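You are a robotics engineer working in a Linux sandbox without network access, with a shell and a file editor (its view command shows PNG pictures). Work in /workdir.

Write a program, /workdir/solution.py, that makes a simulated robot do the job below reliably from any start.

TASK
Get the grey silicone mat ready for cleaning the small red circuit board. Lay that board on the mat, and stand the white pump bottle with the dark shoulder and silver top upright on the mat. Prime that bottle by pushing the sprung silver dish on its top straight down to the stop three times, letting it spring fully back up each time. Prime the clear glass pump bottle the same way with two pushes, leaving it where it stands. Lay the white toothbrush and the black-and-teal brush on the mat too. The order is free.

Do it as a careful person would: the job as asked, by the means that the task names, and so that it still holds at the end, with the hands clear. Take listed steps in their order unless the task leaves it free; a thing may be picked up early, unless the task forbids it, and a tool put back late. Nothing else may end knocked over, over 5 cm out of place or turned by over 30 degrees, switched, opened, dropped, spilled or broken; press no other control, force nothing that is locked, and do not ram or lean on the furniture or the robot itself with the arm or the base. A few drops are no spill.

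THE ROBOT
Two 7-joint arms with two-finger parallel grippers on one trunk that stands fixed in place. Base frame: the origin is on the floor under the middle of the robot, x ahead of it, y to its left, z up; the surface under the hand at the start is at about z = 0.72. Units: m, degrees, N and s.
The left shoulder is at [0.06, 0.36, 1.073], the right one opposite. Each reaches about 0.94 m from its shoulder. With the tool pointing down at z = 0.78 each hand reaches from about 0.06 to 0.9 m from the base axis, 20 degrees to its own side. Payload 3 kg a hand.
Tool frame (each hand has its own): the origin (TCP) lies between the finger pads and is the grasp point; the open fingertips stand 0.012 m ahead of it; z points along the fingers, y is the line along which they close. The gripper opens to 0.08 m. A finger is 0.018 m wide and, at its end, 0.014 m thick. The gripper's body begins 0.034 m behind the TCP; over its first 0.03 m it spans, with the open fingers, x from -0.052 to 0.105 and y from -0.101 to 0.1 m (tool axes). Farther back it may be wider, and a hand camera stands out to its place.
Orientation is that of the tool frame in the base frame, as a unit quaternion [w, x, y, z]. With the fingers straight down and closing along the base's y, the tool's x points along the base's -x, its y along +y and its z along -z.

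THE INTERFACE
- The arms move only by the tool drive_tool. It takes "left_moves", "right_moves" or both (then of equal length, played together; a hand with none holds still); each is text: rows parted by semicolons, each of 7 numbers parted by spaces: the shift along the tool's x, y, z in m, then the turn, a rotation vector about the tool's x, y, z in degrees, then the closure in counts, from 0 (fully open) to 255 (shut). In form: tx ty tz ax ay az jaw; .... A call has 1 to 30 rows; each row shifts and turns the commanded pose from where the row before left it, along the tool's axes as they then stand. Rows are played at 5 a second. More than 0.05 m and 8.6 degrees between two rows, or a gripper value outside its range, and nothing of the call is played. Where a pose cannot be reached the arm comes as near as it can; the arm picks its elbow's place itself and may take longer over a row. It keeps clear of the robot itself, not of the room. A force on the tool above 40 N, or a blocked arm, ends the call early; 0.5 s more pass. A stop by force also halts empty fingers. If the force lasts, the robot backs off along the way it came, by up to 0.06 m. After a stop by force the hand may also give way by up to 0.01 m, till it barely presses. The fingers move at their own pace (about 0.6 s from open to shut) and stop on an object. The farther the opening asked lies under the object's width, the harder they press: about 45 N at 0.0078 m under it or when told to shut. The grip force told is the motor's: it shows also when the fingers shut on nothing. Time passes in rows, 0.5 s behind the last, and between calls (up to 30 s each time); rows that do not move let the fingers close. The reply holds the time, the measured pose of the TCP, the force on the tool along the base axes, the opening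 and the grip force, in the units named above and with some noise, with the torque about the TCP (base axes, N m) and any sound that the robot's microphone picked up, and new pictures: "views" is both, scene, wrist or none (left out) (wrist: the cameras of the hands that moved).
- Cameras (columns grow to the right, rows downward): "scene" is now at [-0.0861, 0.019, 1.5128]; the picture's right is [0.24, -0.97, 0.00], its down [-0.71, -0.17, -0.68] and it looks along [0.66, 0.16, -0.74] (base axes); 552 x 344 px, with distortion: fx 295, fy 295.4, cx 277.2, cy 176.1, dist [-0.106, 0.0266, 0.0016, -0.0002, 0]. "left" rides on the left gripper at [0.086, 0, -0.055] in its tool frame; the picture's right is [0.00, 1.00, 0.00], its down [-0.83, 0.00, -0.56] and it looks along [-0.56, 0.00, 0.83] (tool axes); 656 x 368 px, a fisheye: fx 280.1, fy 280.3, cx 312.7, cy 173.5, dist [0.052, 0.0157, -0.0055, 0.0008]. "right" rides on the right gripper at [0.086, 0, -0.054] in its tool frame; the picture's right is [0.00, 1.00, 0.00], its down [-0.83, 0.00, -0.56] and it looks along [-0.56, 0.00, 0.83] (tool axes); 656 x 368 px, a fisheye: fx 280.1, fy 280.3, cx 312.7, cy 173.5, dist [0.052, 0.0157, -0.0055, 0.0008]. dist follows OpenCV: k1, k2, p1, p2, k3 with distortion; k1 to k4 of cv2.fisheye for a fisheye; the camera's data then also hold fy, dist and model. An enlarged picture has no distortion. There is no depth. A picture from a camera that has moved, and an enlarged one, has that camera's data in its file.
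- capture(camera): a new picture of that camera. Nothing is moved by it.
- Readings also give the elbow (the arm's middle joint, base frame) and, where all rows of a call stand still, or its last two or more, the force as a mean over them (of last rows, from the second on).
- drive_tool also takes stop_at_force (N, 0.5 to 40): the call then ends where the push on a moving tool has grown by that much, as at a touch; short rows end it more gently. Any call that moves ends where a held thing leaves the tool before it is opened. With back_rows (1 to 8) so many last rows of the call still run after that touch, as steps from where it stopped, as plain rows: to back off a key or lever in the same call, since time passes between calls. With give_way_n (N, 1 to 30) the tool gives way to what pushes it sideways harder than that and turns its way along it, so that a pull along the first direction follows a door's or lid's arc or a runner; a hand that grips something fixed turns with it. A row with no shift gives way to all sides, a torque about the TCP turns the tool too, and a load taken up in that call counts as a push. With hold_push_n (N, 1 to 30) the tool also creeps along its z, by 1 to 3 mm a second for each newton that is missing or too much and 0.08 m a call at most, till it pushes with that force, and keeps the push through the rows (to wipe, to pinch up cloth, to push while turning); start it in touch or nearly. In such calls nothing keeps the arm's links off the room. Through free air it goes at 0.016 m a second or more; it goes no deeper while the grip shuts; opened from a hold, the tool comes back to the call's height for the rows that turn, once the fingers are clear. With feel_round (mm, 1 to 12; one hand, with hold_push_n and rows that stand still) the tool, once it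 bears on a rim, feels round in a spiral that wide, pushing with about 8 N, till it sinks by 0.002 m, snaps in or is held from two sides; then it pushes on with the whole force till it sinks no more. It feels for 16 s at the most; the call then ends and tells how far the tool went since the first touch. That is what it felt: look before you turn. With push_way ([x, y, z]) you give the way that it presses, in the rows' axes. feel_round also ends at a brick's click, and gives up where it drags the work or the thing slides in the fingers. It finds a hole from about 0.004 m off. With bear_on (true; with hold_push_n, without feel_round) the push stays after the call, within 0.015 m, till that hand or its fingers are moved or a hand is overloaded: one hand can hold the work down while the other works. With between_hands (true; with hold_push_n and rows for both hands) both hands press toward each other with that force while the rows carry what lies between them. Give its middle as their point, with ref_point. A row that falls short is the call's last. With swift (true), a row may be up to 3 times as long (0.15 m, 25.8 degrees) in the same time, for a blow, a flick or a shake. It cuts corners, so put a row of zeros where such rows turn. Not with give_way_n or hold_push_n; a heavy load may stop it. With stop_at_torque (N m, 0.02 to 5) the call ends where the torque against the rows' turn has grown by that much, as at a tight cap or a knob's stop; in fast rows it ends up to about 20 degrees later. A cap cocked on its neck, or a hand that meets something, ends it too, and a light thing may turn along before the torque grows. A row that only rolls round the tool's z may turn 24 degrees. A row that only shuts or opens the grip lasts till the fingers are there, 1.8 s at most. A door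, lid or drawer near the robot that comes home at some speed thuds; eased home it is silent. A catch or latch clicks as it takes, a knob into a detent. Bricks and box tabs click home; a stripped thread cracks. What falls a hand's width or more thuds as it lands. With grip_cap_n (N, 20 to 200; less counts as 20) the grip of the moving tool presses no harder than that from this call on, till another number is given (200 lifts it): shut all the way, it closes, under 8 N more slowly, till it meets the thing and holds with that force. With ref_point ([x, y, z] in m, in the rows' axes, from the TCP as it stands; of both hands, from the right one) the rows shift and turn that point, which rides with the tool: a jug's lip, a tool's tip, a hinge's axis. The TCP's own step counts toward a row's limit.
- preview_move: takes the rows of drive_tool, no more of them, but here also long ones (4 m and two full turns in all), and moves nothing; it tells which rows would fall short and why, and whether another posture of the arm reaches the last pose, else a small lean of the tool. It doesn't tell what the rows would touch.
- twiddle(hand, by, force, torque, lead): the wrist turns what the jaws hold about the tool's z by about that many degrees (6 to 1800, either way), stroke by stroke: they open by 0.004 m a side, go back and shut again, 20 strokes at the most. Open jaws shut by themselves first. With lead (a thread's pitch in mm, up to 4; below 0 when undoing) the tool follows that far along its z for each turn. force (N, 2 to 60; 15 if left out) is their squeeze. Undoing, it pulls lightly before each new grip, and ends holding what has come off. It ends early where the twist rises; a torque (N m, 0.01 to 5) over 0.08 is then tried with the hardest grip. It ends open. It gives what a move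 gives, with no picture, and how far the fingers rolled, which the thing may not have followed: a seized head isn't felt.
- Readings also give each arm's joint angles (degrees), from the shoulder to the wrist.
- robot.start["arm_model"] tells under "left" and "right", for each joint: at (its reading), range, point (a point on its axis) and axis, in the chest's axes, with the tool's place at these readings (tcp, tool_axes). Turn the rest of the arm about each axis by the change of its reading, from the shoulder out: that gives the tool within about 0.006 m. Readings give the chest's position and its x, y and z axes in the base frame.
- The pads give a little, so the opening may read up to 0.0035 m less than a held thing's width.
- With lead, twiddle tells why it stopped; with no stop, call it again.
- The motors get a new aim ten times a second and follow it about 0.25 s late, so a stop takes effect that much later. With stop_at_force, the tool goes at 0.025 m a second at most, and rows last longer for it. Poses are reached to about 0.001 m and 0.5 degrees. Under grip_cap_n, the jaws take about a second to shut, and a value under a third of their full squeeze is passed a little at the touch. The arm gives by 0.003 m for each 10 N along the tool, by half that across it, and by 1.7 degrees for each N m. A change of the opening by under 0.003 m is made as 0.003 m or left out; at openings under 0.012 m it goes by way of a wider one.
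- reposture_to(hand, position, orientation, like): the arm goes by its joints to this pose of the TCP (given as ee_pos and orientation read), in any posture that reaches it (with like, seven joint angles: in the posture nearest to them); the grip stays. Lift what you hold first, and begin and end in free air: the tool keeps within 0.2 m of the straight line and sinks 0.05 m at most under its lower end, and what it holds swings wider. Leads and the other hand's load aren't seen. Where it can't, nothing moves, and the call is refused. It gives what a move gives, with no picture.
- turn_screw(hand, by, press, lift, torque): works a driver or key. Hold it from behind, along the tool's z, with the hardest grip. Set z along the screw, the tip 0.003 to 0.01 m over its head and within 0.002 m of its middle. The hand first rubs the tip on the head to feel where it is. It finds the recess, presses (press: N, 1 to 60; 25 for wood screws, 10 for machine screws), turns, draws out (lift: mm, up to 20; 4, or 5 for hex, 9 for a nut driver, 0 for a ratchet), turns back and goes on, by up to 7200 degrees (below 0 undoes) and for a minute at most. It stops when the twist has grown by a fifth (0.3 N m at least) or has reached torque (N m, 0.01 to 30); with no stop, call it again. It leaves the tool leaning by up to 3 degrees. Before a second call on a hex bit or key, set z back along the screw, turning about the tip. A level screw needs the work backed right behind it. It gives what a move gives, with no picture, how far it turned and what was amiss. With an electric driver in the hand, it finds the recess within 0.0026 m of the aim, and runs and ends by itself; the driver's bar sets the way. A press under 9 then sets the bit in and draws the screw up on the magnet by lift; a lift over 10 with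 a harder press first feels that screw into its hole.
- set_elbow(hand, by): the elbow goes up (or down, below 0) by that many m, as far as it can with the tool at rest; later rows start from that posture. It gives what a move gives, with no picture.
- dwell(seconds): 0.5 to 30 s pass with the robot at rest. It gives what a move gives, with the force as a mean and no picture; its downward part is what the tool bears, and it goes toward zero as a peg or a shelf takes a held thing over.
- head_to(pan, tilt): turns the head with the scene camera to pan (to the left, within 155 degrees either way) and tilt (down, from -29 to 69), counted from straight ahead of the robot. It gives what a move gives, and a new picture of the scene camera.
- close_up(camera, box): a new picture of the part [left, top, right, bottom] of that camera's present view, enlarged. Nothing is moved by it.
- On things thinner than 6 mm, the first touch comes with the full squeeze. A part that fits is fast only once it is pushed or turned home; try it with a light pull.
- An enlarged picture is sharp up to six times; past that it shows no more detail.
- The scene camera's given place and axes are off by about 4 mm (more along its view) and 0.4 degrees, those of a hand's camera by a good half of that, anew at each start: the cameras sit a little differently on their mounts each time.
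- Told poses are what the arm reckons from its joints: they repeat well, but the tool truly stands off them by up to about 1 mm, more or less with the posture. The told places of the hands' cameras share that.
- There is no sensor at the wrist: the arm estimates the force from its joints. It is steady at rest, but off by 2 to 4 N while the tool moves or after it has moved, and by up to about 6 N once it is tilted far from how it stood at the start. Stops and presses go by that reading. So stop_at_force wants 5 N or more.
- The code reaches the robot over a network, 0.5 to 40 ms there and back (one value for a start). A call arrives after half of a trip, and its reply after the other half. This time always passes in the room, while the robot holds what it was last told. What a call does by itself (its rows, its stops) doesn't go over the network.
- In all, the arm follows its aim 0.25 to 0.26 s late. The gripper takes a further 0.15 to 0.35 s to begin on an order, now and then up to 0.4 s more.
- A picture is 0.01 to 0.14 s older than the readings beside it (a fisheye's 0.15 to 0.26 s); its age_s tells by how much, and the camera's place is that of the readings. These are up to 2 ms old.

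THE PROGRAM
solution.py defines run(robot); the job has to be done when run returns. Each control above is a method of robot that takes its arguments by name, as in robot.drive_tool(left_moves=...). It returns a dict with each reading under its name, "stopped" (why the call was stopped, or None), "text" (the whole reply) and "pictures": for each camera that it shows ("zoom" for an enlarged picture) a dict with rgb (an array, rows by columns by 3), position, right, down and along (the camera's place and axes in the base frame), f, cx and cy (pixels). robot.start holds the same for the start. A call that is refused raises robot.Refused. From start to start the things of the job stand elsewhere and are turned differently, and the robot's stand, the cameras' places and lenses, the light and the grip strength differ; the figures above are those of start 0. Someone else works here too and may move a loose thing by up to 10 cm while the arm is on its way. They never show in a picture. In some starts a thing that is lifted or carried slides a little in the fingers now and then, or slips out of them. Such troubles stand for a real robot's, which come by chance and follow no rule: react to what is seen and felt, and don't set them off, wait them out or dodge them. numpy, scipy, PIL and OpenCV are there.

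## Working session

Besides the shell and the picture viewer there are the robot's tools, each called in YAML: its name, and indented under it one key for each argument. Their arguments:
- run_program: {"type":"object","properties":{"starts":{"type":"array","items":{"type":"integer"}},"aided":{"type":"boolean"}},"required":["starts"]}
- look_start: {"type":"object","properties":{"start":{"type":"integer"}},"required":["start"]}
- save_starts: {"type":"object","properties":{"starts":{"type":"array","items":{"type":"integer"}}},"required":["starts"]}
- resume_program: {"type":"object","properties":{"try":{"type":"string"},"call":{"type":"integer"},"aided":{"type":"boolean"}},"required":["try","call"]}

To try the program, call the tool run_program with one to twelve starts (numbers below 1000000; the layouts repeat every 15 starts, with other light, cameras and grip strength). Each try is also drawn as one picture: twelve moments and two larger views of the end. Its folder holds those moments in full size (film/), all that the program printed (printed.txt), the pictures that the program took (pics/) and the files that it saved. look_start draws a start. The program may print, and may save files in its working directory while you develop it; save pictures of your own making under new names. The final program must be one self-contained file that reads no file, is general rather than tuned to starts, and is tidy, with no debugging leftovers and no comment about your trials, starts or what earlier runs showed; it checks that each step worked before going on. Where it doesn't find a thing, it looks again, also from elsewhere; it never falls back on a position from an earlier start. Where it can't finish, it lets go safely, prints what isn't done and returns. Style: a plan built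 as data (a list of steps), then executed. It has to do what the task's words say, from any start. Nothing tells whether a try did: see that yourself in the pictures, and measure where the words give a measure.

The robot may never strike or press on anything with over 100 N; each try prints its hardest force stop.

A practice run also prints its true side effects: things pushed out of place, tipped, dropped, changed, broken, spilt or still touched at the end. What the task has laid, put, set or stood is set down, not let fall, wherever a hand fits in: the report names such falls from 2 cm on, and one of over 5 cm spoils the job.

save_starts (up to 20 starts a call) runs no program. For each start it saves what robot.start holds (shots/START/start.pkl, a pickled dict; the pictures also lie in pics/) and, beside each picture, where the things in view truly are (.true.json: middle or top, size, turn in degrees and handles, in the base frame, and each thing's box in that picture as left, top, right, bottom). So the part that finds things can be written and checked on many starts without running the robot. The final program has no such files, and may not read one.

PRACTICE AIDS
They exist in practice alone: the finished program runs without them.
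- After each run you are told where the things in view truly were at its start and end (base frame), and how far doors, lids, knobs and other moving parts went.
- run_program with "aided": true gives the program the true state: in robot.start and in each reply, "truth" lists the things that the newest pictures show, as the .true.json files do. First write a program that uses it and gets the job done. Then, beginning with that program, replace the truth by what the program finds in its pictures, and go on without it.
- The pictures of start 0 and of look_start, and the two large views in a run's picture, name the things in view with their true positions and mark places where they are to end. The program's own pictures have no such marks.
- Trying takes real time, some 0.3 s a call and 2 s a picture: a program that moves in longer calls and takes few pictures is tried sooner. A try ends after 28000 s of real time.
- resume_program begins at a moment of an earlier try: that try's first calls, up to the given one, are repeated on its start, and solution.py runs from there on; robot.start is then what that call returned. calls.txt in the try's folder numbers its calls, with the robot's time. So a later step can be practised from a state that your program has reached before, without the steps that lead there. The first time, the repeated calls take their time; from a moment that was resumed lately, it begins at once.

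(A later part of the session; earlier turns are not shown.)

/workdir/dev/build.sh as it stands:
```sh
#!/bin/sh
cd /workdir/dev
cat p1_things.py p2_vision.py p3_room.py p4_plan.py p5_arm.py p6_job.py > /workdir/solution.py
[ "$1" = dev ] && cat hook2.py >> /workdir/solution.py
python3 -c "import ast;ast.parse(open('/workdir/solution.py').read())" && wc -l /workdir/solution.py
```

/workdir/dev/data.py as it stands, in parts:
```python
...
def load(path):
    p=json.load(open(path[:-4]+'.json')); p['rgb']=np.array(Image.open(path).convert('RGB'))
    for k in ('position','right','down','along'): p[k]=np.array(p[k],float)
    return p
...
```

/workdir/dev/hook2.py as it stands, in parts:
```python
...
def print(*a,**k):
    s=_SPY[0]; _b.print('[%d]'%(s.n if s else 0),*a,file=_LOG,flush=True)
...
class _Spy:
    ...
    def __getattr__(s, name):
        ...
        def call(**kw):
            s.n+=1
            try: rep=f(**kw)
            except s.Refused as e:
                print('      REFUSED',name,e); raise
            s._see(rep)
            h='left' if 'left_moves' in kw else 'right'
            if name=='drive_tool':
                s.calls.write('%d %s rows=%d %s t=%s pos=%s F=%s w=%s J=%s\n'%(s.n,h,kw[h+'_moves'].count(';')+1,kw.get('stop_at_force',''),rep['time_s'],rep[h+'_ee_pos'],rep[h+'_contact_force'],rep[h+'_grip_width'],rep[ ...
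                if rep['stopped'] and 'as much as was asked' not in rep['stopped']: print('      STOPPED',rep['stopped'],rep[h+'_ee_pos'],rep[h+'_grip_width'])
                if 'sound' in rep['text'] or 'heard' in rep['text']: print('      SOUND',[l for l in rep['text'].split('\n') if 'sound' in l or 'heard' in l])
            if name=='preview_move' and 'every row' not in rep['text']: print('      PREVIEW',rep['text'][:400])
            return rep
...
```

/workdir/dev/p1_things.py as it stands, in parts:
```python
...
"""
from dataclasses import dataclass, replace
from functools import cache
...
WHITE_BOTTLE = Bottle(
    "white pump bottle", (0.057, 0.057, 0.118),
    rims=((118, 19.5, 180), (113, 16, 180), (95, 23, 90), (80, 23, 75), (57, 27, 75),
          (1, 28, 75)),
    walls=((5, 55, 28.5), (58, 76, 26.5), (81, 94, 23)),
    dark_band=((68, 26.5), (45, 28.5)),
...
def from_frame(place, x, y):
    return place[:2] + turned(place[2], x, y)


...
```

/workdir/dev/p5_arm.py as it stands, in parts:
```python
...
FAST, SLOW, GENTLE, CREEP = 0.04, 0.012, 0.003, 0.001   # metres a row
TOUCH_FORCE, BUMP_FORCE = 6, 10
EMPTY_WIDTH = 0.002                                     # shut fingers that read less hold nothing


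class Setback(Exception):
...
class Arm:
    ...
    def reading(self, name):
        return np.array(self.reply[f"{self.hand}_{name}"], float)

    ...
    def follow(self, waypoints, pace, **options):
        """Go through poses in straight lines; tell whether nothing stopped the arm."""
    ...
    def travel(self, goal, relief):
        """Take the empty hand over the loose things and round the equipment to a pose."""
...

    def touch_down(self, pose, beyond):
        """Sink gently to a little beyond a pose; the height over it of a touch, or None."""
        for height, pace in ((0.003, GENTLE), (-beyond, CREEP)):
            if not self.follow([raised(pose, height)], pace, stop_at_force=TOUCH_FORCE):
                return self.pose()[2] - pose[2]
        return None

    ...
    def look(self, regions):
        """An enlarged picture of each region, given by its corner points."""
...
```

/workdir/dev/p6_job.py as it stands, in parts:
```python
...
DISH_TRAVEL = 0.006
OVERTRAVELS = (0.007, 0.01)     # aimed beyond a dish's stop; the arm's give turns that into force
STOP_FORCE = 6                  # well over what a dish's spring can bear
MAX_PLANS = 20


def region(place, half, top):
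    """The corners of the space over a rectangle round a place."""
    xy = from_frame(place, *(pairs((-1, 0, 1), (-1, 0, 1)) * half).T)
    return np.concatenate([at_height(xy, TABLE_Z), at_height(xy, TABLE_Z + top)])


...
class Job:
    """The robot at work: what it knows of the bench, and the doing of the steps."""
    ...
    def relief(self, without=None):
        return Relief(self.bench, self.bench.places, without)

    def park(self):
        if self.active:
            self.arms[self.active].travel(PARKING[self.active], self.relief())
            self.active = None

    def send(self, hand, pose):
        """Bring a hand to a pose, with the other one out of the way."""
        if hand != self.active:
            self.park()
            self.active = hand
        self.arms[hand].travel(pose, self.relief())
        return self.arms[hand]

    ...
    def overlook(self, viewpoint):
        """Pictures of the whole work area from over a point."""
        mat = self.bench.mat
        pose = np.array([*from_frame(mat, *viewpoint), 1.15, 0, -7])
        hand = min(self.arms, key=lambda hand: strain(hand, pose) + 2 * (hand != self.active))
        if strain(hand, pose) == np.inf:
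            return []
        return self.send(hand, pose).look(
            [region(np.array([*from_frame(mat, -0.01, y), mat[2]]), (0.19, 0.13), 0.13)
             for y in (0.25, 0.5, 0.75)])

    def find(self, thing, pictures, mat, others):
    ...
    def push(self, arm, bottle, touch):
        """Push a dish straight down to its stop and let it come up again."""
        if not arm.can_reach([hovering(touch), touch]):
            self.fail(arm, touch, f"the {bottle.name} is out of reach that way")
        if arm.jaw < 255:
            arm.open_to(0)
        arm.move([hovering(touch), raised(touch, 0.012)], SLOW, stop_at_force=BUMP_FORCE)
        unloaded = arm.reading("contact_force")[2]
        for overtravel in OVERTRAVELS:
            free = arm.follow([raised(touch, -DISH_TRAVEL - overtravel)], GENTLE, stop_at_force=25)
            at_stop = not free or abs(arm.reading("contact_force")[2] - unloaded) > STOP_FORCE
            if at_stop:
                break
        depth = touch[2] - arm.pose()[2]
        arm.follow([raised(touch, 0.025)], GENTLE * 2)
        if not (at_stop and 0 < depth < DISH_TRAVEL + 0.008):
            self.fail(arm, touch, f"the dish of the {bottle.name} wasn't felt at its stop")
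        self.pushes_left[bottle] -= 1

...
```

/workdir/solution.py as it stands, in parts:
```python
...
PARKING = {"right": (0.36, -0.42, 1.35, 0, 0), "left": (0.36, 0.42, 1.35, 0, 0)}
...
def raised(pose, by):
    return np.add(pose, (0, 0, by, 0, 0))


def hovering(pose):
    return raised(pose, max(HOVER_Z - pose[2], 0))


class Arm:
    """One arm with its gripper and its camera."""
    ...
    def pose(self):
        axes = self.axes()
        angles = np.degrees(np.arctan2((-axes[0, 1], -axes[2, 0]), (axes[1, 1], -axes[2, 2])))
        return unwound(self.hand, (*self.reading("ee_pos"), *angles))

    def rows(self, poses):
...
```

```bash
cd /workdir; cat dev/solution_run021.py.txt dev/hook2.py > solution.py; python3 -c "import ast;ast.parse(open('/workdir/solution.py').read())"
```

```text
(no output)
```

run_program:
  starts: [302,305,307]
  aided: true

```text
start 302: the program ran to its end; ended at 418 s after 172 calls; force stops 0; side effects: none; picture: runs/023_start302/film.png
truly, at the start (base frame, m): charger board middle [0.471, -0.075, 0.728], turned 166.0 degrees; silicone work mat middle [0.601, -0.476, 0.722], turned -90.0 degrees; alcohol pump bottle middle [0.709, 0.028, 0.766], turned 16.0 degrees; pump bottle dish middle [0.709, 0.028, 0.835], slid to -0.0 (shut 0.0, open 0.006); glass dispenser dish middle [0.735, -0.235, 0.841], slid to -0.0 (shut 0.0, open 0.006); cleaning toothbrush middle [0.434, 0.219, 0.727], turned 107.0 degrees; detail brush middle [0.556, 0.067, 0.727], turned -143.0 degrees; focus knob middle [0.588, -0.561, 0.993], turned to -0.3 degrees (shut -180.0, open 180.0); microscope head arm middle [0.623, -0.536, 0.951], turned to -0.0 degrees (shut -35.0, open 35.0); microscope boom link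 middle [0.726, -0.487, 0.95], turned to -0.0 degrees (shut -18.0, open 4.0); video cable middle [0.562, -0.582, 1.161]; head lock knob middle [0.65, -0.567, 0.994], turned to 0.0 degrees (shut 0.0, open 180.0); microscope boom middle [0.811, -0.322, 0.92], turned to 0.0 degrees (shut -4.0, open 18.0); video microscope middle [0.471, -0.584, 1.011], slid to -0.0 (shut -0.02, open 0.02); ring light lead middle [0.541, -0.544, 0.902]; camera power lead middle [0.51, -0.627, 1.089]
truly, at the end (base frame, m): charger board middle [0.479, -0.23, 0.731], turned 89.0 degrees; silicone work mat middle [0.601, -0.476, 0.722], turned -90.0 degrees; alcohol pump bottle middle [0.57, -0.189, 0.77], turned 16.0 degrees; pump bottle dish middle [0.57, -0.189, 0.838], slid to -0.0 (shut 0.0, open 0.006); glass dispenser dish middle [0.735, -0.235, 0.841], slid to -0.0 (shut 0.0, open 0.006); cleaning toothbrush middle [0.429, -0.259, 0.73], turned 90.0 degrees; detail brush middle [0.558, -0.263, 0.73], turned -151.0 degrees; video cable middle [0.562, -0.582, 1.161]; camera power lead middle [0.51, -0.627, 1.089]; video microscope middle [0.471, -0.584, 1.011], slid to -0.0 (shut -0.02, open 0.02); focus knob middle [0.588, -0.561, 0.993], turned to -0.3 degrees (shut -180.0, open 180.0); zoom ring middle [0.463, -0.579, 0.943], turned to 0.0 degrees (shut 0.0, open 120.0)
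truly, parts that move: pump bottle dish slides from 0 (shut) to 6 (open) mm: -0 at the start, -0 to 6 on the way, -0 at the end; glass dispenser dish slides from 0 (shut) to 6 (open) mm: -0 at the start, -0 to 6 on the way, -0 at the end; focus knob turns from -180 (shut) to 180 (open) degrees: -0.3 at the start, -0.3 to -0.3 on the way, -0.3 at the end; microscope head arm turns from -35 (shut) to 35 (open) degrees: -0 at the start, -0 to -0 on the way, -0 at the end; microscope boom link turns from -18 (shut) to 4 (open) degrees: -0 at the start, -0 to -0 on the way, -0 at the end; head lock knob turns from 0 (shut) to 180 (open) degrees: 0 at the start, 0 to 0 on the way, 0 at the end; microscope boom turns from -4 (shut) to 18 (open) degrees: 0 at the start, 0 to 0 on the way, 0 at the end; video microscope slides from -20 (shut) to 20 (open) mm: -0 at the start, -0 to -0 on the way, -0 at the end

start 305: the program ran to its end; ended at 398 s after 162 calls; force stops 0; side effects: none; picture: runs/023_start305/film.png
truly, at the start (base frame, m): charger board middle [0.514, -0.08, 0.728], turned 95.0 degrees; silicone work mat middle [0.601, -0.476, 0.722], turned -90.0 degrees; alcohol pump bottle middle [0.696, 0.111, 0.766], turned -81.0 degrees; pump bottle dish middle [0.696, 0.111, 0.835], slid to -0.0 (shut 0.0, open 0.006); glass dispenser dish middle [0.735, -0.235, 0.841], slid to -0.0 (shut 0.0, open 0.006); cleaning toothbrush middle [0.413, 0.254, 0.727], turned -105.0 degrees; detail brush middle [0.554, 0.263, 0.727], turned 151.0 degrees; pump bottle pump cap middle [0.696, 0.111, 0.811], turned -81.0 degrees; glass dispenser pump cap middle [0.735, -0.235, 0.817], turned -110.0 degrees; microscope head arm middle [0.623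, -0.536, 0.951], turned to -0.0 degrees (shut -35.0, open 35.0); focus knob middle [0.588, -0.561, 0.993], turned to -0.3 degrees (shut -180.0, open 180.0); microscope boom middle [0.811, -0.322, 0.92], turned to 0.0 degrees (shut -4.0, open 18.0); microscope boom link middle [0.726, -0.487, 0.95], turned to -0.0 degrees (shut -18.0, open 4.0); ring light lead middle [0.541, -0.544, 0.902]; solder wire middle [0.6, -0.287, 0.725]; video microscope middle [0.471, -0.584, 1.011], slid to -0.0 (shut -0.02, open 0.02)
truly, at the end (base frame, m): charger board middle [0.533, -0.294, 0.731], turned 31.0 degrees; silicone work mat middle [0.601, -0.476, 0.722], turned -90.0 degrees; alcohol pump bottle middle [0.61, -0.193, 0.77], turned -81.0 degrees; pump bottle dish middle [0.61, -0.193, 0.838], slid to -0.0 (shut 0.0, open 0.006); glass dispenser dish middle [0.735, -0.234, 0.841], slid to -0.0 (shut 0.0, open 0.006); cleaning toothbrush middle [0.434, -0.285, 0.73], turned -90.0 degrees; detail brush middle [0.522, -0.212, 0.73], turned 150.0 degrees; video cable middle [0.562, -0.582, 1.161]; camera power lead middle [0.51, -0.627, 1.089]; video microscope middle [0.471, -0.584, 1.011], slid to -0.0 (shut -0.02, open 0.02); focus knob middle [0.588, -0.561, 0.993], turned to -0.3 degrees (shut -180.0, open 180.0); zoom ring middle [0.463, -0.579, 0.943], turned to 0.0 degrees (shut 0.0, open 120.0)
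truly, parts that move: pump bottle dish slides from 0 (shut) to 6 (open) mm: -0 at the start, -0 to 6 on the way, -0 at the end; glass dispenser dish slides from 0 (shut) to 6 (open) mm: -0 at the start, -0 to 6 on the way, -0 at the end; microscope head arm turns from -35 (shut) to 35 (open) degrees: -0 at the start, -0 to -0 on the way, -0 at the end; focus knob turns from -180 (shut) to 180 (open) degrees: -0.3 at the start, -0.3 to -0.3 on the way, -0.3 at the end; microscope boom turns from -4 (shut) to 18 (open) degrees: 0 at the start, 0 to 0 on the way, 0 at the end; microscope boom link turns from -18 (shut) to 4 (open) degrees: -0 at the start, -0 to -0 on the way, -0 at the end; video microscope slides from -20 (shut) to 20 (open) mm: -0 at the start, -0 to -0 on the way, -0 at the end; zoom ring turns from 0 (shut) to 120 (open) degrees: 0 at the start, 0 to 0 on the way, 0 at the end

start 307: the program ran to its end; ended at 329 s after 141 calls; force stops 0; side effects: none; picture: runs/023_start307/film.png
truly, at the start (base frame, m): charger board middle [0.495, -0.003, 0.728], turned 48.0 degrees; silicone work mat middle [0.651, -0.426, 0.722], turned -90.0 degrees; alcohol pump bottle middle [0.739, 0.148, 0.766], turned 147.0 degrees; pump bottle dish middle [0.739, 0.148, 0.835], slid to -0.0 (shut 0.0, open 0.006); glass dispenser dish middle [0.785, -0.185, 0.841], slid to -0.0 (shut 0.0, open 0.006); cleaning toothbrush middle [0.664, 0.321, 0.727], turned -176.0 degrees; detail brush middle [0.478, 0.262, 0.727], turned -59.0 degrees; focus knob middle [0.638, -0.511, 0.993], turned to -0.3 degrees (shut -180.0, open 180.0); microscope head arm middle [0.673, -0.486, 0.951], turned to -0.0 degrees (shut -35.0, open 35.0);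 head lock knob middle [0.7, -0.517, 0.994], turned to 0.0 degrees (shut 0.0, open 180.0); video microscope middle [0.521, -0.534, 1.011], slid to -0.0 (shut -0.02, open 0.02); video cable middle [0.611, -0.532, 1.161]; microscope boom link middle [0.775, -0.437, 0.95], turned to -0.0 degrees (shut -18.0, open 4.0); ring light lead middle [0.59, -0.494, 0.902]; pump bottle pump cap middle [0.739, 0.148, 0.811], turned 147.0 degrees; zoom ring middle [0.513, -0.529, 0.943], turned to 0.0 degrees (shut 0.0, open 120.0)
truly, at the end (base frame, m): charger board middle [0.588, -0.233, 0.731], turned 43.0 degrees; silicone work mat middle [0.651, -0.426, 0.722], turned -90.0 degrees; alcohol pump bottle middle [0.527, -0.191, 0.77], turned 146.0 degrees; pump bottle dish middle [0.527, -0.191, 0.838], slid to -0.0 (shut 0.0, open 0.006); glass dispenser dish middle [0.785, -0.185, 0.841], slid to -0.0 (shut 0.0, open 0.006); cleaning toothbrush middle [0.557, -0.123, 0.73], turned 179.0 degrees; detail brush middle [0.478, -0.262, 0.73], turned -90.0 degrees; video cable middle [0.611, -0.532, 1.161]; camera power lead middle [0.559, -0.577, 1.089]; video microscope middle [0.521, -0.534, 1.011], slid to -0.0 (shut -0.02, open 0.02); zoom ring middle [0.513, -0.529, 0.943], turned to 0.0 degrees (shut 0.0, open 120.0)
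truly, parts that move: pump bottle dish slides from 0 (shut) to 6 (open) mm: -0 at the start, -0 to 6 on the way, -0 at the end; glass dispenser dish slides from 0 (shut) to 6 (open) mm: -0 at the start, -0 to 6 on the way, -0 at the end; focus knob turns from -180 (shut) to 180 (open) degrees: -0.3 at the start, -0.3 to -0.3 on the way, -0.3 at the end; microscope head arm turns from -35 (shut) to 35 (open) degrees: -0 at the start, -0 to -0 on the way, -0 at the end; head lock knob turns from 0 (shut) to 180 (open) degrees: 0 at the start, 0 to 0 on the way, 0 at the end; video microscope slides from -20 (shut) to 20 (open) mm: -0 at the start, -0 to -0 on the way, -0 at the end; microscope boom link turns from -18 (shut) to 4 (open) degrees: -0 at the start, -0 to -0 on the way, -0 at the end; zoom ring turns from 0 (shut) to 120 (open) degrees: 0 at the start, 0 to 0 on the way, 0 at the end
```

```bash
cd /workdir; cp dev/solution_run021.py.txt solution.py; for s in 302 305 307; do echo == $s; grep -E "Now|anew|PREVIEW|STOPPED|SOUND|REFUSED|ready|Not done" runs/023_start$s/log.txt | cut -c1-330; done; grep -n "preview" runs/021_start302/calls.txt | tr '\n' ';'
```

```text
== 302
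[7] Now: push the dish of the glass pump bottle 2 time(s) with the right hand.
[24] Now: put the black-and-teal brush at (0.56, -0.26) with the right hand.
[46] Now: put the white toothbrush at (0.43, -0.26) with the left hand.
[54] Planning anew: the fingers didn't get down beside the white toothbrush.
[60] Now: put the white toothbrush at (0.43, -0.26) with the left hand.
[81] Now: put the white pump bottle at (0.57, -0.19) with the left hand.
[108] Now: put the red circuit board at (0.48, -0.23) with the right hand.
[134] Now: push the dish of the white pump bottle 3 time(s) with the left hand.
[172] The mat is ready.
== 305
[7] Now: push the dish of the glass pump bottle 2 time(s) with the right hand.
[24] Now: put the black-and-teal brush at (0.52, -0.23) with the left hand.
[37]       STOPPED stopped in row 23 (left hand): the held thing left the tool; the commanded pose is now the measured one [0.488, 0.0778, 0.7489] 0.0
[40] Planning anew: the black-and-teal brush has slipped out of the fingers.
[45] Now: put the black-and-teal brush at (0.52, -0.21) with the left hand.
[65] Now: put the white toothbrush at (0.43, -0.28) with the right hand.
[87] Now: put the white pump bottle at (0.61, -0.19) with the left hand.
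[109] Now: put the red circuit board at (0.53, -0.29) with the right hand.
[131] Now: push the dish of the white pump bottle 3 time(s) with the right hand.
[162] The mat is ready.
== 307
[7] Now: push the dish of the glass pump bottle 2 time(s) with the right hand.
[24] Now: put the red circuit board at (0.59, -0.23) with the right hand.
[46] Now: put the black-and-teal brush at (0.48, -0.26) with the left hand.
[68] Now: put the white toothbrush at (0.56, -0.12) with the left hand.
[89] Now: put the white pump bottle at (0.53, -0.19) with the left hand.
[110] Now: push the dish of the white pump bottle 3 time(s) with the left hand.
[141] The mat is ready.
12:12 55.6 s preview_move;21:21 74.2 s preview_move;30:30 97.5 s preview_move;52:52 148.5 s preview_move;74:74 200.7 s preview_move;84:84 225.8 s preview_move;98:98 261.8 s preview_move;107:107 280.3 s preview_move;117:117 305.5 s preview_move;135:135 340.6 s preview_move;151:151 375.8 s preview_move;173:173 425.4 s preview_move;183:183 447.0 s preview_move;209:209 500.0 s preview_move;218:218 517.3 s preview_move;226:226 533.1 s preview_move;
```

```bash
cd /workdir; sed -n 70,75p runs/021_start302/calls.txt; cat dev/solution_run021.py.txt > solution.py; cat >> solution.py <<'E'


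def run(robot):
    np.set_printoptions(suppress=True)
    arm = Arm(robot, "left")
    for h in ("left", "right"):
        print(h, robot.start[h + "_joint angles"], robot.start[h + "_elbow"], Arm(robot, h).pose().round(3))
    print([j["range"] for j in robot.start["arm_model"]["left"]["joints"]] if "arm_model" in robot.start and "joints" in robot.start["arm_model"]["left"] else "")
    here = arm.pose()
    pick = np.array([0.709, 0.028, 0.813, *here[3:]])
    for turn in (0, -30, 30):
        drop = np.array([0.49, -0.23, 0.816, here[3] + turn, here[4]])
        way = np.linspace(raised(pick, 0.03), raised(drop, 0.03), 15)
        text = robot.preview_move(left_moves=";".join(arm.rows(np.array([hovering(pick), pick, *way, drop, hovering(drop)]))))["text"]
        print(turn, text[:330])
E
python3 -c "import ast;ast.parse(open('/workdir/solution.py').read())"
```

```text
70 194.0 s drive_tool
71 200.5 s drive_tool
72 200.5 s capture
73 200.6 s close_up
74 200.7 s preview_move
75 207.1 s drive_tool
```

resume_program:
  try: "021_start302"
  call: 73

```text
start 302: the program ran to its end; ended at 201 s after 3 calls; force stops 0; side effects: none; picture: runs/024_start302/film.png
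truly, at the start (base frame, m): charger board middle [0.471, -0.075, 0.728], turned 166.0 degrees; silicone work mat middle [0.601, -0.476, 0.722], turned -90.0 degrees; alcohol pump bottle middle [0.709, 0.028, 0.766], turned 16.0 degrees; pump bottle dish middle [0.709, 0.028, 0.835], slid to -0.0 (shut 0.0, open 0.006); glass dispenser dish middle [0.735, -0.235, 0.841], slid to -0.0 (shut 0.0, open 0.006); cleaning toothbrush middle [0.434, 0.219, 0.727], turned 107.0 degrees; detail brush middle [0.556, 0.067, 0.727], turned -143.0 degrees; focus knob middle [0.588, -0.561, 0.993], turned to -0.3 degrees (shut -180.0, open 180.0); microscope head arm middle [0.623, -0.536, 0.951], turned to -0.0 degrees (shut -35.0, open 35.0); microscope boom link middle [0.726, -0.487, 0.95], turned to -0.0 degrees (shut -18.0, open 4.0); video cable middle [0.562, -0.582, 1.161]; head lock knob middle [0.65, -0.567, 0.994], turned to 0.0 degrees (shut 0.0, open 180.0); microscope boom middle [0.811, -0.322, 0.92], turned to 0.0 degrees (shut -4.0, open 18.0); video microscope middle [0.471, -0.584, 1.011], slid to -0.0 (shut -0.02, open 0.02); ring light lead middle [0.541, -0.544, 0.902]; camera power lead middle [0.51, -0.627, 1.089]
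truly, at the end (base frame, m): charger board middle [0.471, -0.075, 0.728], turned 166.0 degrees; silicone work mat middle [0.601, -0.476, 0.722], turned -90.0 degrees; alcohol pump bottle middle [0.709, 0.028, 0.766], turned 16.0 degrees; pump bottle dish middle [0.709, 0.028, 0.835], slid to -0.0 (shut 0.0, open 0.006); glass dispenser dish middle [0.735, -0.234, 0.841], slid to -0.0 (shut 0.0, open 0.006); cleaning toothbrush middle [0.429, -0.26, 0.73], turned 89.0 degrees; detail brush middle [0.528, -0.292, 0.73], turned 179.0 degrees; pump bottle pump cap middle [0.709, 0.028, 0.811], turned 16.0 degrees; solder wire tube middle [0.621, -0.098, 0.733], turned 52.0 degrees; air hose middle [0.902, 0.199, 0.986]; glass dispenser pump cap middle [0.735, -0.234, 0.817], turned -110.0 degrees; high heat key middle [0.927, 0.161, 0.786], slid to -0.0 (shut 0.0, open 0.002); microscope elbow middle [0.865, -0.2, 0.822], turned to 0.0 degrees (shut -40.0, open 6.0); video cable middle [0.562, -0.582, 1.161]; low heat key middle [0.927, 0.205, 0.786], slid to -0.0 (shut 0.0, open 0.002); glass alcohol dispenser middle [0.735, -0.234, 0.771], turned -110.0 degrees
truly, parts that move: pump bottle dish slides from 0 (shut) to 6 (open) mm: -0 at the start, -0 to -0 on the way, -0 at the end; glass dispenser dish slides from 0 (shut) to 6 (open) mm: -0 at the start, -0 to 6 on the way, -0 at the end; focus knob turns from -180 (shut) to 180 (open) degrees: -0.3 at the start, -0.3 to -0.3 on the way, -0.3 at the end; microscope head arm turns from -35 (shut) to 35 (open) degrees: -0 at the start, -0 to -0 on the way, -0 at the end; microscope boom link turns from -18 (shut) to 4 (open) degrees: -0 at the start, -0 to -0 on the way, -0 at the end; head lock knob turns from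 0 (shut) to 180 (open) degrees: 0 at the start, 0 to 0 on the way, 0 at the end; microscope boom turns from -4 (shut) to 18 (open) degrees: 0 at the start, 0 to 0 on the way, 0 at the end; video microscope slides from -20 (shut) to 20 (open) mm: -0 at the start, -0 to -0 on the way, -0 at the end
left [163.6, -58.8, -115.8, 82.6, -54.2, 72.3, 23.3] [0.3579, 0.37, 1.2062] [  0.693   0.036   0.929 -29.907   0.052]
right [-5.4, -38.1, -3.4, 112.4, -1.9, 105.7, -8.7] [-0.0699, -0.3528, 1.3718] [ 0.36  -0.42   1.349  0.115  0.   ]

0 left hand would fall short: row 6, 7, 8, 9, 10, 11, 12, 13, 14, 15, 16, 17, 18, 19 (row 6: joint 1 at its end (1 is at the shoulder); short by 0.015 m and 0.0 degrees; another posture of the arm reaches the last pose)
-30 left hand would fall short: row 6, 7, 8, 9, 10, 11, 12, 13, 14, 15, 16, 17, 18, 19 (row 6: joint 1 at its end (1 is at the shoulder); short by 0.014 m and 1.0 degrees; another posture of the arm reaches the last pose)
30 left hand would fall short: row 6, 7, 8, 9, 10, 11, 12, 13, 14, 15, 16, 17, 18, 19 (row 6: joint 1 at its end (1 is at the shoulder); short by 0.015 m and 1.0 degrees; another posture of the arm reaches the last pose)
```

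```bash
cd /workdir; cp solution.py dev/probe_reach.py.txt; cp dev/solution_run021.py.txt solution.py
```

```text
(no output)
```

```bash
cd /workdir; python3 - <<'E'
import re,glob,numpy as np
for f in sorted(glob.glob('runs/*/spy.txt')):
    if f[5:8]<'014': continue
    J={'left':[],'right':[]}
    for l in open(f):
        m=re.search(r'^\d+ (\w+) .*J=\[(.*?)\]',l)
        if m: J[m[1]].append(np.array(m[2].split(','),float))
    print(f[5:-8],*['%s j1 %4d..%4d j3 %4d..%4d |'%(h[0],*(lambda a:(a[:,0].min(),a[:,0].max(),a[:,2].min(),a[:,2].max()))(np.array(v))) for h,v in J.items() if v])
E
python3 - <<'E'
import re
last=None
for l in open('/workdir/runs/023_start302/spy.txt'):
    m=re.search(r'^(\d+) (\w+) .*pos=\[(.*?)\].*J=\[(.*?)\]',l)
    p=[float(v) for v in m[3].split(',')]
    if p[2]>1.1: print(m[1],m[2],[round(v,2) for v in p],[round(float(v)) for v in m[4].split(',')])
E
python3 - <<'E'
import pickle,numpy as np
for s in range(15):
    st=pickle.load(open(f'/workdir/shots/{s}/start.pkl','rb'))
    if s in (0,5,9): print(s,np.round(st['left_joint angles']),np.round(st['right_joint angles']))
m=st['arm_model']['left']; print(m.keys() if isinstance(m,dict) else type(m)); print(str(m)[:900])
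E
```

```text
015_start53 l j1    7..  57 j3  -23..   9 | r j1   -3..  32 j3   -6..  21 |
015_start57 l j1   19..  90 j3  -39..  15 | r j1  -21..  10 j3    0..  45 |
015_start62 l j1    7..  62 j3  -27..  15 | r j1  -26..  18 j3   -5..  47 |
015_start65 l j1    9..  56 j3  -25..  13 | r j1  -23..  38 j3   -8..  47 |
015_start77 l j1    3..  61 j3  -25..  19 | r j1  -87..  16 j3   -5.. 109 |
015_start80 l j1    1..  46 j3  -20..  22 | r j1  -27..  35 j3  -16..  50 |
023_start302 l j1   30..  89 j3  -62..  -7 | r j1  -29..  16 j3   -5..  52 |
023_start305 l j1   12..  63 j3  -30..  10 | r j1  -29..  44 j3   -6..  57 |
023_start307 l j1    1..  61 j3  -25..  15 | r j1  -28..   9 j3   -6..  47 |
1 right [0.36, -0.42, 1.35] [-2, -38, -5, 112, -3, 106, -7]
2 left [0.36, 0.42, 1.35] [30, -43, -22, 111, -15, 109, 9]
3 left [0.54, 0.02, 1.15] [41, 8, -7, 96, 4, 82, 33]
8 left [0.36, 0.42, 1.35] [31, -43, -22, 112, -16, 109, 9]
42 right [0.53, 0.02, 1.15] [-7, 18, 52, 90, -9, 84, 46]
47 right [0.36, -0.42, 1.35] [-24, -38, 7, 112, 4, 106, -17]
56 left [0.54, 0.02, 1.15] [74, 11, -45, 95, 12, 84, 27]
77 left [0.53, 0.02, 1.15] [81, 11, -50, 96, 12, 83, 28]
98 left [0.53, 0.02, 1.15] [78, 11, -48, 96, 12, 83, 29]
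103 left [0.36, 0.42, 1.35] [62, -54, -31, 109, -28, 118, 28]
104 right [0.53, -0.22, 1.15] [-18, -9, 31, 115, 7, 80, 11]
125 right [0.53, 0.02, 1.15] [12, 12, 29, 91, -2, 83, 41]
130 right [0.53, -0.22, 1.15] [-1, -9, 16, 116, 5, 80, 14]
135 right [0.36, -0.42, 1.35] [-9, -38, -1, 112, -1, 106, -10]
161 left [0.54, 0.02, 1.15] [89, 16, -63, 95, 17, 85, 24]
166 left [0.36, 0.42, 1.35] [68, -58, -32, 109, -32, 120, 32]
167 right [0.54, -0.22, 1.15] [-3, -8, 18, 114, 4, 80, 14]
172 right [0.36, -0.42, 1.35] [-10, -38, -1, 112, 0, 106, -10]
0 [  4.   5.   4. 117.  -0.  58.   7.] [  7.   2.   5. 110.  -0.  69.  12.]
5 [ 21.  -8.   5. 123.   1.  66.  26.] [  3. -10.   4. 124.   1.  67.   6.]
9 [ 31.  10.   6. 108.  -1.  61.  38.] [-19. -41.   2. 162.   1.  60. -18.]
dict_keys(['at', 'range', 'point', 'axis', 'slides', 'tcp', 'tool_axes'])
{'at': [9.85, -5.5, 4.92, 116.13, 0.52, 69.36, 14.54], 'range': [[-164.0, 164.0], [-99.0, 99.0], [-164.0, 164.0], [6.0, 174.0], [-164.0, 164.0], [-33.0, 179.0], [-209.0, 119.0]], 'point': [[0.06, 0.36, 0.0], [0.06, 0.36, 0.0], [0.0302, 0.3652, 0.3145], [0.1096, 0.3442, 0.3224], [0.4853, 0.2458, 0.2642], [0.4853, 0.2458, 0.2642], [0.5704, 0.2236, 0.1571]], 'axis': [[0.0, 0.0, -1.0], [0.1711, 0.9853, 0.0], [0.0944, -0.0164, -0.9954], [0.2546, 0.967, 0.0082], [-0.9056, 0.2354, 0.3527], [0.2515, 0.9679, -0.0003], [0.0004, 0.0002, 1.0]], 'slides': [False, False, False, False, False, False, False], 'tcp': [0.5704, 0.2236, 0.0571], 'tool_axes': [[-1.0, 0.0004, 0.0004], [0.0004, 1.0, -0.0002], [-0.0004, -0.0002, -1.0]]}
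```

```bash
cd /workdir; grep -E "^\[(4[6-9]|5[0-9]|60)\]" runs/023_start302/log.txt | grep -E "TRUTH|tooth" | cut -c1-200 | head; grep -E "^(5[1-4]) " runs/023_start302/spy.txt | cut -c1-130
cd dev; python3 - <<'E'
def sub(f,old,new):
    s=open(f).read(); assert s.count(old)==1,(f,old); open(f,'w').write(s.replace(old,new))
sub('p1_things.py','from dataclasses import','from contextlib import suppress\nfrom dataclasses import')
sub('p5_arm.py','''hold nothing
''','''hold nothing
MAX_WIND_UP = 70                                        # of the first joint against the third
''')
sub('p5_arm.py','''    def touch_down(self''','''    def unwind(self):
        """High in free air, undo the turn that the shoulder's joints build up on their ways."""
        angles = self.reading("joint angles")
        if abs(angles[0] - angles[2]) > MAX_WIND_UP:
            with suppress(self.robot.Refused):
                self.reply = self.robot.reposture_to(
                    hand=self.hand, position=self.reading("ee_pos").tolist(),
                    orientation=self.reading("orientation").tolist(),
                    like=list(self.robot.start[f"{self.hand}_joint angles"]))

    def touch_down(self''')
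sub('p6_job.py','''            self.arms[self.active].travel(PARKING[self.active], self.relief())
            self.active = None
''','''            arm = self.arms[self.active]
            arm.travel(PARKING[arm.hand], self.relief())
            arm.unwind()
            self.active = None
''')
sub('p6_job.py','''        return self.send(hand, pose).look(
            [region(np.array([*from_frame(mat, -0.01, y), mat[2]]), (0.19, 0.13), 0.13)
             for y in (0.25, 0.5, 0.75)])
''','''        arm = self.send(hand, pose)
        arm.unwind()
        middles = [np.array([*from_frame(mat, -0.01, y), mat[2]]) for y in (0.25, 0.5, 0.75)]
        return arm.look([region(middle, (0.19, 0.13), 0.13) for middle in middles])
''')
sub('p6_job.py','''OVERTRAVELS = (0.007, 0.01)     # aimed beyond a dish's stop; the arm's give turns that into force
STOP_FORCE = 6                  # well over what a dish's spring can bear
MAX_PLANS = 20
''','''OVERTRAVEL = 0.004      # aimed beyond a dish's stop; the arm's give turns that into force
STOP_FORCE = 10         # well over what a dish's spring can bear
MAX_PLANS = 30
''')
sub('p6_job.py','''        for overtravel in OVERTRAVELS:
            free = arm.follow([raised(touch, -DISH_TRAVEL - overtravel)], GENTLE, stop_at_force=25)
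            at_stop = not free or abs(arm.reading("contact_force")[2] - unloaded) > STOP_FORCE
            if at_stop:
                break
''','''        aim = raised(touch, -DISH_TRAVEL - OVERTRAVEL)
        for _ in range(5):
            free = arm.follow([aim], GENTLE, stop_at_force=25)
            at_stop = not free or abs(arm.reading("contact_force")[2] - unloaded) > STOP_FORCE
            if at_stop:
                break
            aim = raised(arm.pose(), -0.002)
''')
sub('hook2.py','''            if name=='preview_move' and''','''            if name=='reposture_to':
                h=kw['hand']; print('      REPOSTURE',h,np.round(kw['position'],3),'->',rep[h+'_ee_pos'],rep[h+'_joint angles'],rep['stopped'],rep['time_s'])
            if name=='preview_move' and''')
open('hook2.py','a').write('''
_push=Job.push
def _pp(self,arm,bottle,touch):
    f=arm.follow
    def g(w,pace,**o):
        r=f(w,pace,**o)
        if o.get('stop_at_force')==25:
            t=[t.get('now') for t in (_SPY[0].capture(camera=arm.hand).get('truth') or []) if t['name']==('pump bottle dish' if bottle is WHITE_BOTTLE else 'glass dispenser dish')]
            print('      PUSH',bottle.name[:5],r,'depth %.1f'%(1000*(touch[2]-arm.pose()[2])),'Fz',arm.reading('contact_force')[2],t)
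        return r
    arm.follow=g
    try: return _push(self,arm,bottle,touch)
    finally: del arm.follow
Job.push=_pp
''')
E
./build.sh; awk 'length>100' ../solution.py; cp ../solution.py solution_clean.py.txt; ./build.sh dev
```

```text
[46]       loc toothbrush 3 21 0.75 [  0.435   0.215 107.   ] err [ 1. -4.] 0
[46] Now: put the white toothbrush at (0.43, -0.26) with the left hand.
[50]       loc toothbrush 1 31 0.70 [  0.433   0.215 106.   ] err [-1. -4.] -1
[53]       TRUTH cleaning toothbrush [0.434, 0.219, 0.727] 107.0 -> [0.462, 0.165, 0.727] 107.0 0
[54]       TRUTH cleaning toothbrush [0.462, 0.165, 0.727] 107.0 -> [0.476, 0.138, 0.727] 107.0 0
[54] Planning anew: the fingers didn't get down beside the white toothbrush.
[60]       loc toothbrush 3 21 0.47 None 
[60]       loc toothbrush 3 335 0.73 [  0.476   0.135 107.   ] err [-0. -3.] 0
[60]       put the white toothbrush at (0.43, -0.26) with the left hand Grip(hand='left', along=-0.015, turn=180, tilt=0, width=0.01, play=0.026, skew=0) [ 0.428 -0.259 89.567]
[60] Now: put the white toothbrush at (0.43, -0.26) with the left hand.
52 left rows=1  t=144.5 pos=[0.4299, 0.2353, 0.9293] F=[0.6, 0.9, 0.8] w=0.0363 J=[62.2, -17.7, -46.5, 156.2, -21.0, 38.1, -39.1]
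53 left rows=9  t=146.9 pos=[0.437, 0.2014, 0.794] F=[-0.9, 1.7, -0.3] w=0.0363 J=[62.0, 18.2, -31.8, 151.2, 36.1, 16.2, -77.3]
54 left rows=20 6 t=151.1 pos=[0.4373, 0.2014, 0.7461] F=[-0.5, 1.2, -0.4] w=0.0363 J=[50.5, 26.8, -18.0, 147.1, 48.0, 10.8, -87.1
1249 /workdir/solution.py
1326 /workdir/solution.py
```

run_program:
  starts: [302,324,77,306]
  aided: true

```text
start 302: the program ran to its end; ended at 415 s after 185 calls; force stops 0; side effects: none; picture: runs/025_start302/film.png
truly, at the start (base frame, m): charger board middle [0.471, -0.075, 0.728], turned 166.0 degrees; silicone work mat middle [0.601, -0.476, 0.722], turned -90.0 degrees; alcohol pump bottle middle [0.709, 0.028, 0.766], turned 16.0 degrees; pump bottle dish middle [0.709, 0.028, 0.835], slid to -0.0 (shut 0.0, open 0.006); glass dispenser dish middle [0.735, -0.235, 0.841], slid to -0.0 (shut 0.0, open 0.006); cleaning toothbrush middle [0.434, 0.219, 0.727], turned 107.0 degrees; detail brush middle [0.556, 0.067, 0.727], turned -143.0 degrees; focus knob middle [0.588, -0.561, 0.993], turned to -0.3 degrees (shut -180.0, open 180.0); microscope head arm middle [0.623, -0.536, 0.951], turned to -0.0 degrees (shut -35.0, open 35.0); microscope boom link middle [0.726, -0.487, 0.95], turned to -0.0 degrees (shut -18.0, open 4.0); video cable middle [0.562, -0.582, 1.161]; head lock knob middle [0.65, -0.567, 0.994], turned to 0.0 degrees (shut 0.0, open 180.0); microscope boom middle [0.811, -0.322, 0.92], turned to 0.0 degrees (shut -4.0, open 18.0); video microscope middle [0.471, -0.584, 1.011], slid to -0.0 (shut -0.02, open 0.02); ring light lead middle [0.541, -0.544, 0.902]; camera power lead middle [0.51, -0.627, 1.089]
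truly, at the end (base frame, m): charger board middle [0.568, -0.19, 0.731], turned 165.0 degrees; silicone work mat middle [0.601, -0.476, 0.722], turned -90.0 degrees; alcohol pump bottle middle [0.491, -0.229, 0.77], turned 16.0 degrees; pump bottle dish middle [0.491, -0.229, 0.838], slid to -0.0 (shut 0.0, open 0.006); glass dispenser dish middle [0.735, -0.234, 0.841], slid to -0.0 (shut 0.0, open 0.006); cleaning toothbrush middle [0.43, -0.256, 0.73], turned 89.0 degrees; detail brush middle [0.558, -0.263, 0.73], turned -151.0 degrees; video cable middle [0.562, -0.582, 1.161]; camera power lead middle [0.51, -0.627, 1.089]; video microscope middle [0.471, -0.584, 1.011], slid to -0.0 (shut -0.02, open 0.02); focus knob middle [0.588, -0.561, 0.993], turned to -0.3 degrees (shut -180.0, open 180.0); zoom ring middle [0.463, -0.579, 0.943], turned to 0.0 degrees (shut 0.0, open 120.0)
truly, parts that move: pump bottle dish slides from 0 (shut) to 6 (open) mm: -0 at the start, -0 to 6 on the way, -0 at the end; glass dispenser dish slides from 0 (shut) to 6 (open) mm: -0 at the start, -0 to 6 on the way, -0 at the end; focus knob turns from -180 (shut) to 180 (open) degrees: -0.3 at the start, -0.3 to -0.3 on the way, -0.3 at the end; microscope head arm turns from -35 (shut) to 35 (open) degrees: -0 at the start, -0 to -0 on the way, -0 at the end; microscope boom link turns from -18 (shut) to 4 (open) degrees: -0 at the start, -0 to -0 on the way, -0 at the end; head lock knob turns from 0 (shut) to 180 (open) degrees: 0 at the start, 0 to 0 on the way, 0 at the end; microscope boom turns from -4 (shut) to 18 (open) degrees: 0 at the start, 0 to 0 on the way, 0 at the end; video microscope slides from -20 (shut) to 20 (open) mm: -0 at the start, -0 to -0 on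 the way, -0 at the end

start 324: the program ran to its end; ended at 361 s after 160 calls; force stops 0; side effects: none; picture: runs/025_start324/film.png
truly, at the start (base frame, m): charger board middle [0.381, 0.03, 0.728], turned 87.0 degrees; silicone work mat middle [0.451, -0.626, 0.722], turned -90.0 degrees; alcohol pump bottle middle [0.564, -0.124, 0.766], turned -164.0 degrees; pump bottle dish middle [0.564, -0.124, 0.835], slid to -0.0 (shut 0.0, open 0.006); glass dispenser dish middle [0.585, -0.385, 0.841], slid to -0.0 (shut 0.0, open 0.006); cleaning toothbrush middle [0.477, 0.039, 0.727], turned -64.0 degrees; detail brush middle [0.275, -0.042, 0.727], turned -80.0 degrees; focus knob middle [0.438, -0.711, 0.993], turned to -0.3 degrees (shut -180.0, open 180.0); microscope head arm middle [0.473, -0.686, 0.951], turned to -0.0 degrees (shut -35.0, open 35.0); ring light lead middle [0.391, -0.694, 0.902]; video microscope middle [0.321, -0.734, 1.011], slid to -0.0 (shut -0.02, open 0.02); microscope boom link middle [0.576, -0.637, 0.95], turned to -0.0 degrees (shut -18.0, open 4.0); head lock knob middle [0.5, -0.717, 0.994], turned to 0.0 degrees (shut 0.0, open 180.0); video cable middle [0.412, -0.732, 1.161]; zoom ring middle [0.313, -0.729, 0.943], turned to 0.0 degrees (shut 0.0, open 120.0); air hose middle [0.752, 0.049, 0.986]
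truly, at the end (base frame, m): charger board middle [0.444, -0.376, 0.731], turned 14.0 degrees; silicone work mat middle [0.451, -0.626, 0.722], turned -90.0 degrees; alcohol pump bottle middle [0.503, -0.486, 0.77], turned 106.0 degrees; pump bottle dish middle [0.503, -0.486, 0.838], slid to -0.0 (shut 0.0, open 0.006); glass dispenser dish middle [0.585, -0.384, 0.841], slid to -0.0 (shut 0.0, open 0.006); cleaning toothbrush middle [0.411, -0.315, 0.73], turned 0.0 degrees; detail brush middle [0.319, -0.368, 0.73], turned -60.0 degrees; video cable middle [0.412, -0.732, 1.161]; camera power lead middle [0.36, -0.777, 1.089]
truly, parts that move: pump bottle dish slides from 0 (shut) to 6 (open) mm: -0 at the start, -0 to 6 on the way, -0 at the end; glass dispenser dish slides from 0 (shut) to 6 (open) mm: -0 at the start, -0 to 6 on the way, -0 at the end; focus knob turns from -180 (shut) to 180 (open) degrees: -0.3 at the start, -0.3 to -0.3 on the way, -0.3 at the end; microscope head arm turns from -35 (shut) to 35 (open) degrees: -0 at the start, -0 to -0 on the way, -0 at the end; video microscope slides from -20 (shut) to 20 (open) mm: -0 at the start, -0 to -0 on the way, -0 at the end; microscope boom link turns from -18 (shut) to 4 (open) degrees: -0 at the start, -0 to -0 on the way, -0 at the end; head lock knob turns from 0 (shut) to 180 (open) degrees: 0 at the start, 0 to 0 on the way, 0 at the end; zoom ring turns from 0 (shut) to 120 (open) degrees: 0 at the start, 0 to 0 on the way, 0 at the end

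start 77: the program ran to its end; ended at 358 s after 156 calls; force stops 0; side effects: none; picture: runs/025_start77/film.png
truly, at the start (base frame, m): charger board middle [0.471, -0.075, 0.728], turned 166.0 degrees; silicone work mat middle [0.601, -0.476, 0.722], turned -90.0 degrees; alcohol pump bottle middle [0.709, 0.028, 0.766], turned 16.0 degrees; pump bottle dish middle [0.709, 0.028, 0.835], slid to -0.0 (shut 0.0, open 0.006); glass dispenser dish middle [0.735, -0.235, 0.841], slid to -0.0 (shut 0.0, open 0.006); cleaning toothbrush middle [0.434, 0.219, 0.727], turned 107.0 degrees; detail brush middle [0.556, 0.067, 0.727], turned -143.0 degrees; air hose middle [0.902, 0.199, 0.986]; video microscope middle [0.471, -0.584, 1.011], slid to -0.0 (shut -0.02, open 0.02); video cable middle [0.561, -0.582, 1.161]; focus knob middle [0.588, -0.561, 0.993], turned to -0.3 degrees (shut -180.0, open 180.0); zoom ring middle [0.463, -0.579, 0.943], turned to 0.0 degrees (shut 0.0, open 120.0); camera power lead middle [0.509, -0.627, 1.089]; microscope head arm middle [0.623, -0.536, 0.951], turned to -0.0 degrees (shut -35.0, open 35.0); ring light lead middle [0.54, -0.544, 0.902]; pump bottle pump cap middle [0.709, 0.028, 0.811], turned 16.0 degrees
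truly, at the end (base frame, m): charger board middle [0.592, -0.185, 0.731], turned 164.0 degrees; silicone work mat middle [0.601, -0.476, 0.722], turned -90.0 degrees; alcohol pump bottle middle [0.509, -0.233, 0.77], turned 16.0 degrees; pump bottle dish middle [0.509, -0.233, 0.838], slid to -0.0 (shut 0.0, open 0.006); glass dispenser dish middle [0.735, -0.235, 0.841], slid to -0.0 (shut 0.0, open 0.006); cleaning toothbrush middle [0.431, -0.259, 0.73], turned 90.0 degrees; detail brush middle [0.57, -0.297, 0.73], turned -135.0 degrees; video cable middle [0.561, -0.582, 1.161]; camera power lead middle [0.509, -0.627, 1.089]; video microscope middle [0.471, -0.584, 1.011], slid to -0.0 (shut -0.02, open 0.02); focus knob middle [0.588, -0.561, 0.993], turned to -0.3 degrees (shut -180.0, open 180.0); zoom ring middle [0.463, -0.579, 0.943], turned to 0.0 degrees (shut 0.0, open 120.0)
truly, parts that move: pump bottle dish slides from 0 (shut) to 6 (open) mm: -0 at the start, -0 to 6 on the way, -0 at the end; glass dispenser dish slides from 0 (shut) to 6 (open) mm: -0 at the start, -0 to 6 on the way, -0 at the end; video microscope slides from -20 (shut) to 20 (open) mm: -0 at the start, -0 to -0 on the way, -0 at the end; focus knob turns from -180 (shut) to 180 (open) degrees: -0.3 at the start, -0.3 to -0.3 on the way, -0.3 at the end; zoom ring turns from 0 (shut) to 120 (open) degrees: 0 at the start, 0 to 0 on the way, 0 at the end; microscope head arm turns from -35 (shut) to 35 (open) degrees: -0 at the start, -0 to -0 on the way, -0 at the end; voltage knob turns from 0 (shut) to 270 (open) degrees: 0 at the start, 0 to 0 on the way, 0 at the end; microscope boom turns from -4 (shut) to 18 (open) degrees: 0 at the start, 0 to 0 on the way, 0 at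 the end

start 306: the program ran to its end; ended at 354 s after 165 calls; force stops 0; side effects: none; picture: runs/025_start306/film.png
truly, at the start (base frame, m): charger board middle [0.581, 0.22, 0.728], turned 95.0 degrees; silicone work mat middle [0.751, -0.326, 0.722], turned -90.0 degrees; alcohol pump bottle middle [0.821, 0.272, 0.766], turned 0.0 degrees; pump bottle dish middle [0.821, 0.272, 0.835], slid to -0.0 (shut 0.0, open 0.006); glass dispenser dish middle [0.885, -0.085, 0.841], slid to -0.0 (shut 0.0, open 0.006); cleaning toothbrush middle [0.781, 0.397, 0.727], turned -10.0 degrees; detail brush middle [0.732, 0.192, 0.727], turned 99.0 degrees; focus knob middle [0.738, -0.411, 0.993], turned to -0.3 degrees (shut -180.0, open 180.0); microscope head arm middle [0.773, -0.386, 0.951], turned to -0.0 degrees (shut -35.0, open 35.0); video microscope middle [0.621, -0.434, 1.011], slid to -0.0 (shut -0.02, open 0.02); ring light lead middle [0.691, -0.394, 0.902]; microscope boom link middle [0.875, -0.337, 0.95], turned to -0.0 degrees (shut -18.0, open 4.0); head lock knob middle [0.8, -0.417, 0.994], turned to 0.0 degrees (shut 0.0, open 180.0); video cable middle [0.711, -0.432, 1.161]; zoom ring middle [0.613, -0.429, 0.943], turned to 0.0 degrees (shut 0.0, open 120.0); camera power lead middle [0.659, -0.477, 1.089]
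truly, at the end (base frame, m): charger board middle [0.69, -0.023, 0.731], turned 180.0 degrees; silicone work mat middle [0.751, -0.326, 0.722], turned -90.0 degrees; alcohol pump bottle middle [0.711, -0.101, 0.77], turned -16.0 degrees; pump bottle dish middle [0.711, -0.101, 0.838], slid to -0.0 (shut 0.0, open 0.006); glass dispenser dish middle [0.885, -0.085, 0.841], slid to -0.0 (shut 0.0, open 0.006); cleaning toothbrush middle [0.583, -0.209, 0.73], turned -90.0 degrees; detail brush middle [0.631, -0.079, 0.73], turned 120.0 degrees; video cable middle [0.711, -0.432, 1.161]; camera power lead middle [0.659, -0.477, 1.089]; video microscope middle [0.621, -0.434, 1.011], slid to -0.0 (shut -0.02, open 0.02)
truly, parts that move: pump bottle dish slides from 0 (shut) to 6 (open) mm: -0 at the start, -0 to 6 on the way, -0 at the end; glass dispenser dish slides from 0 (shut) to 6 (open) mm: -0 at the start, -0 to 6 on the way, -0 at the end; focus knob turns from -180 (shut) to 180 (open) degrees: -0.3 at the start, -0.3 to -0.3 on the way, -0.3 at the end; microscope head arm turns from -35 (shut) to 35 (open) degrees: -0 at the start, -0 to -0 on the way, -0 at the end; video microscope slides from -20 (shut) to 20 (open) mm: -0 at the start, -0 to -0 on the way, -0 at the end; microscope boom link turns from -18 (shut) to 4 (open) degrees: -0 at the start, -0 to -0 on the way, -0 at the end; head lock knob turns from 0 (shut) to 180 (open) degrees: 0 at the start, 0 to 0 on the way, 0 at the end; zoom ring turns from 0 (shut) to 120 (open) degrees: 0 at the start, 0 to 0 on the way, 0 at the end
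```

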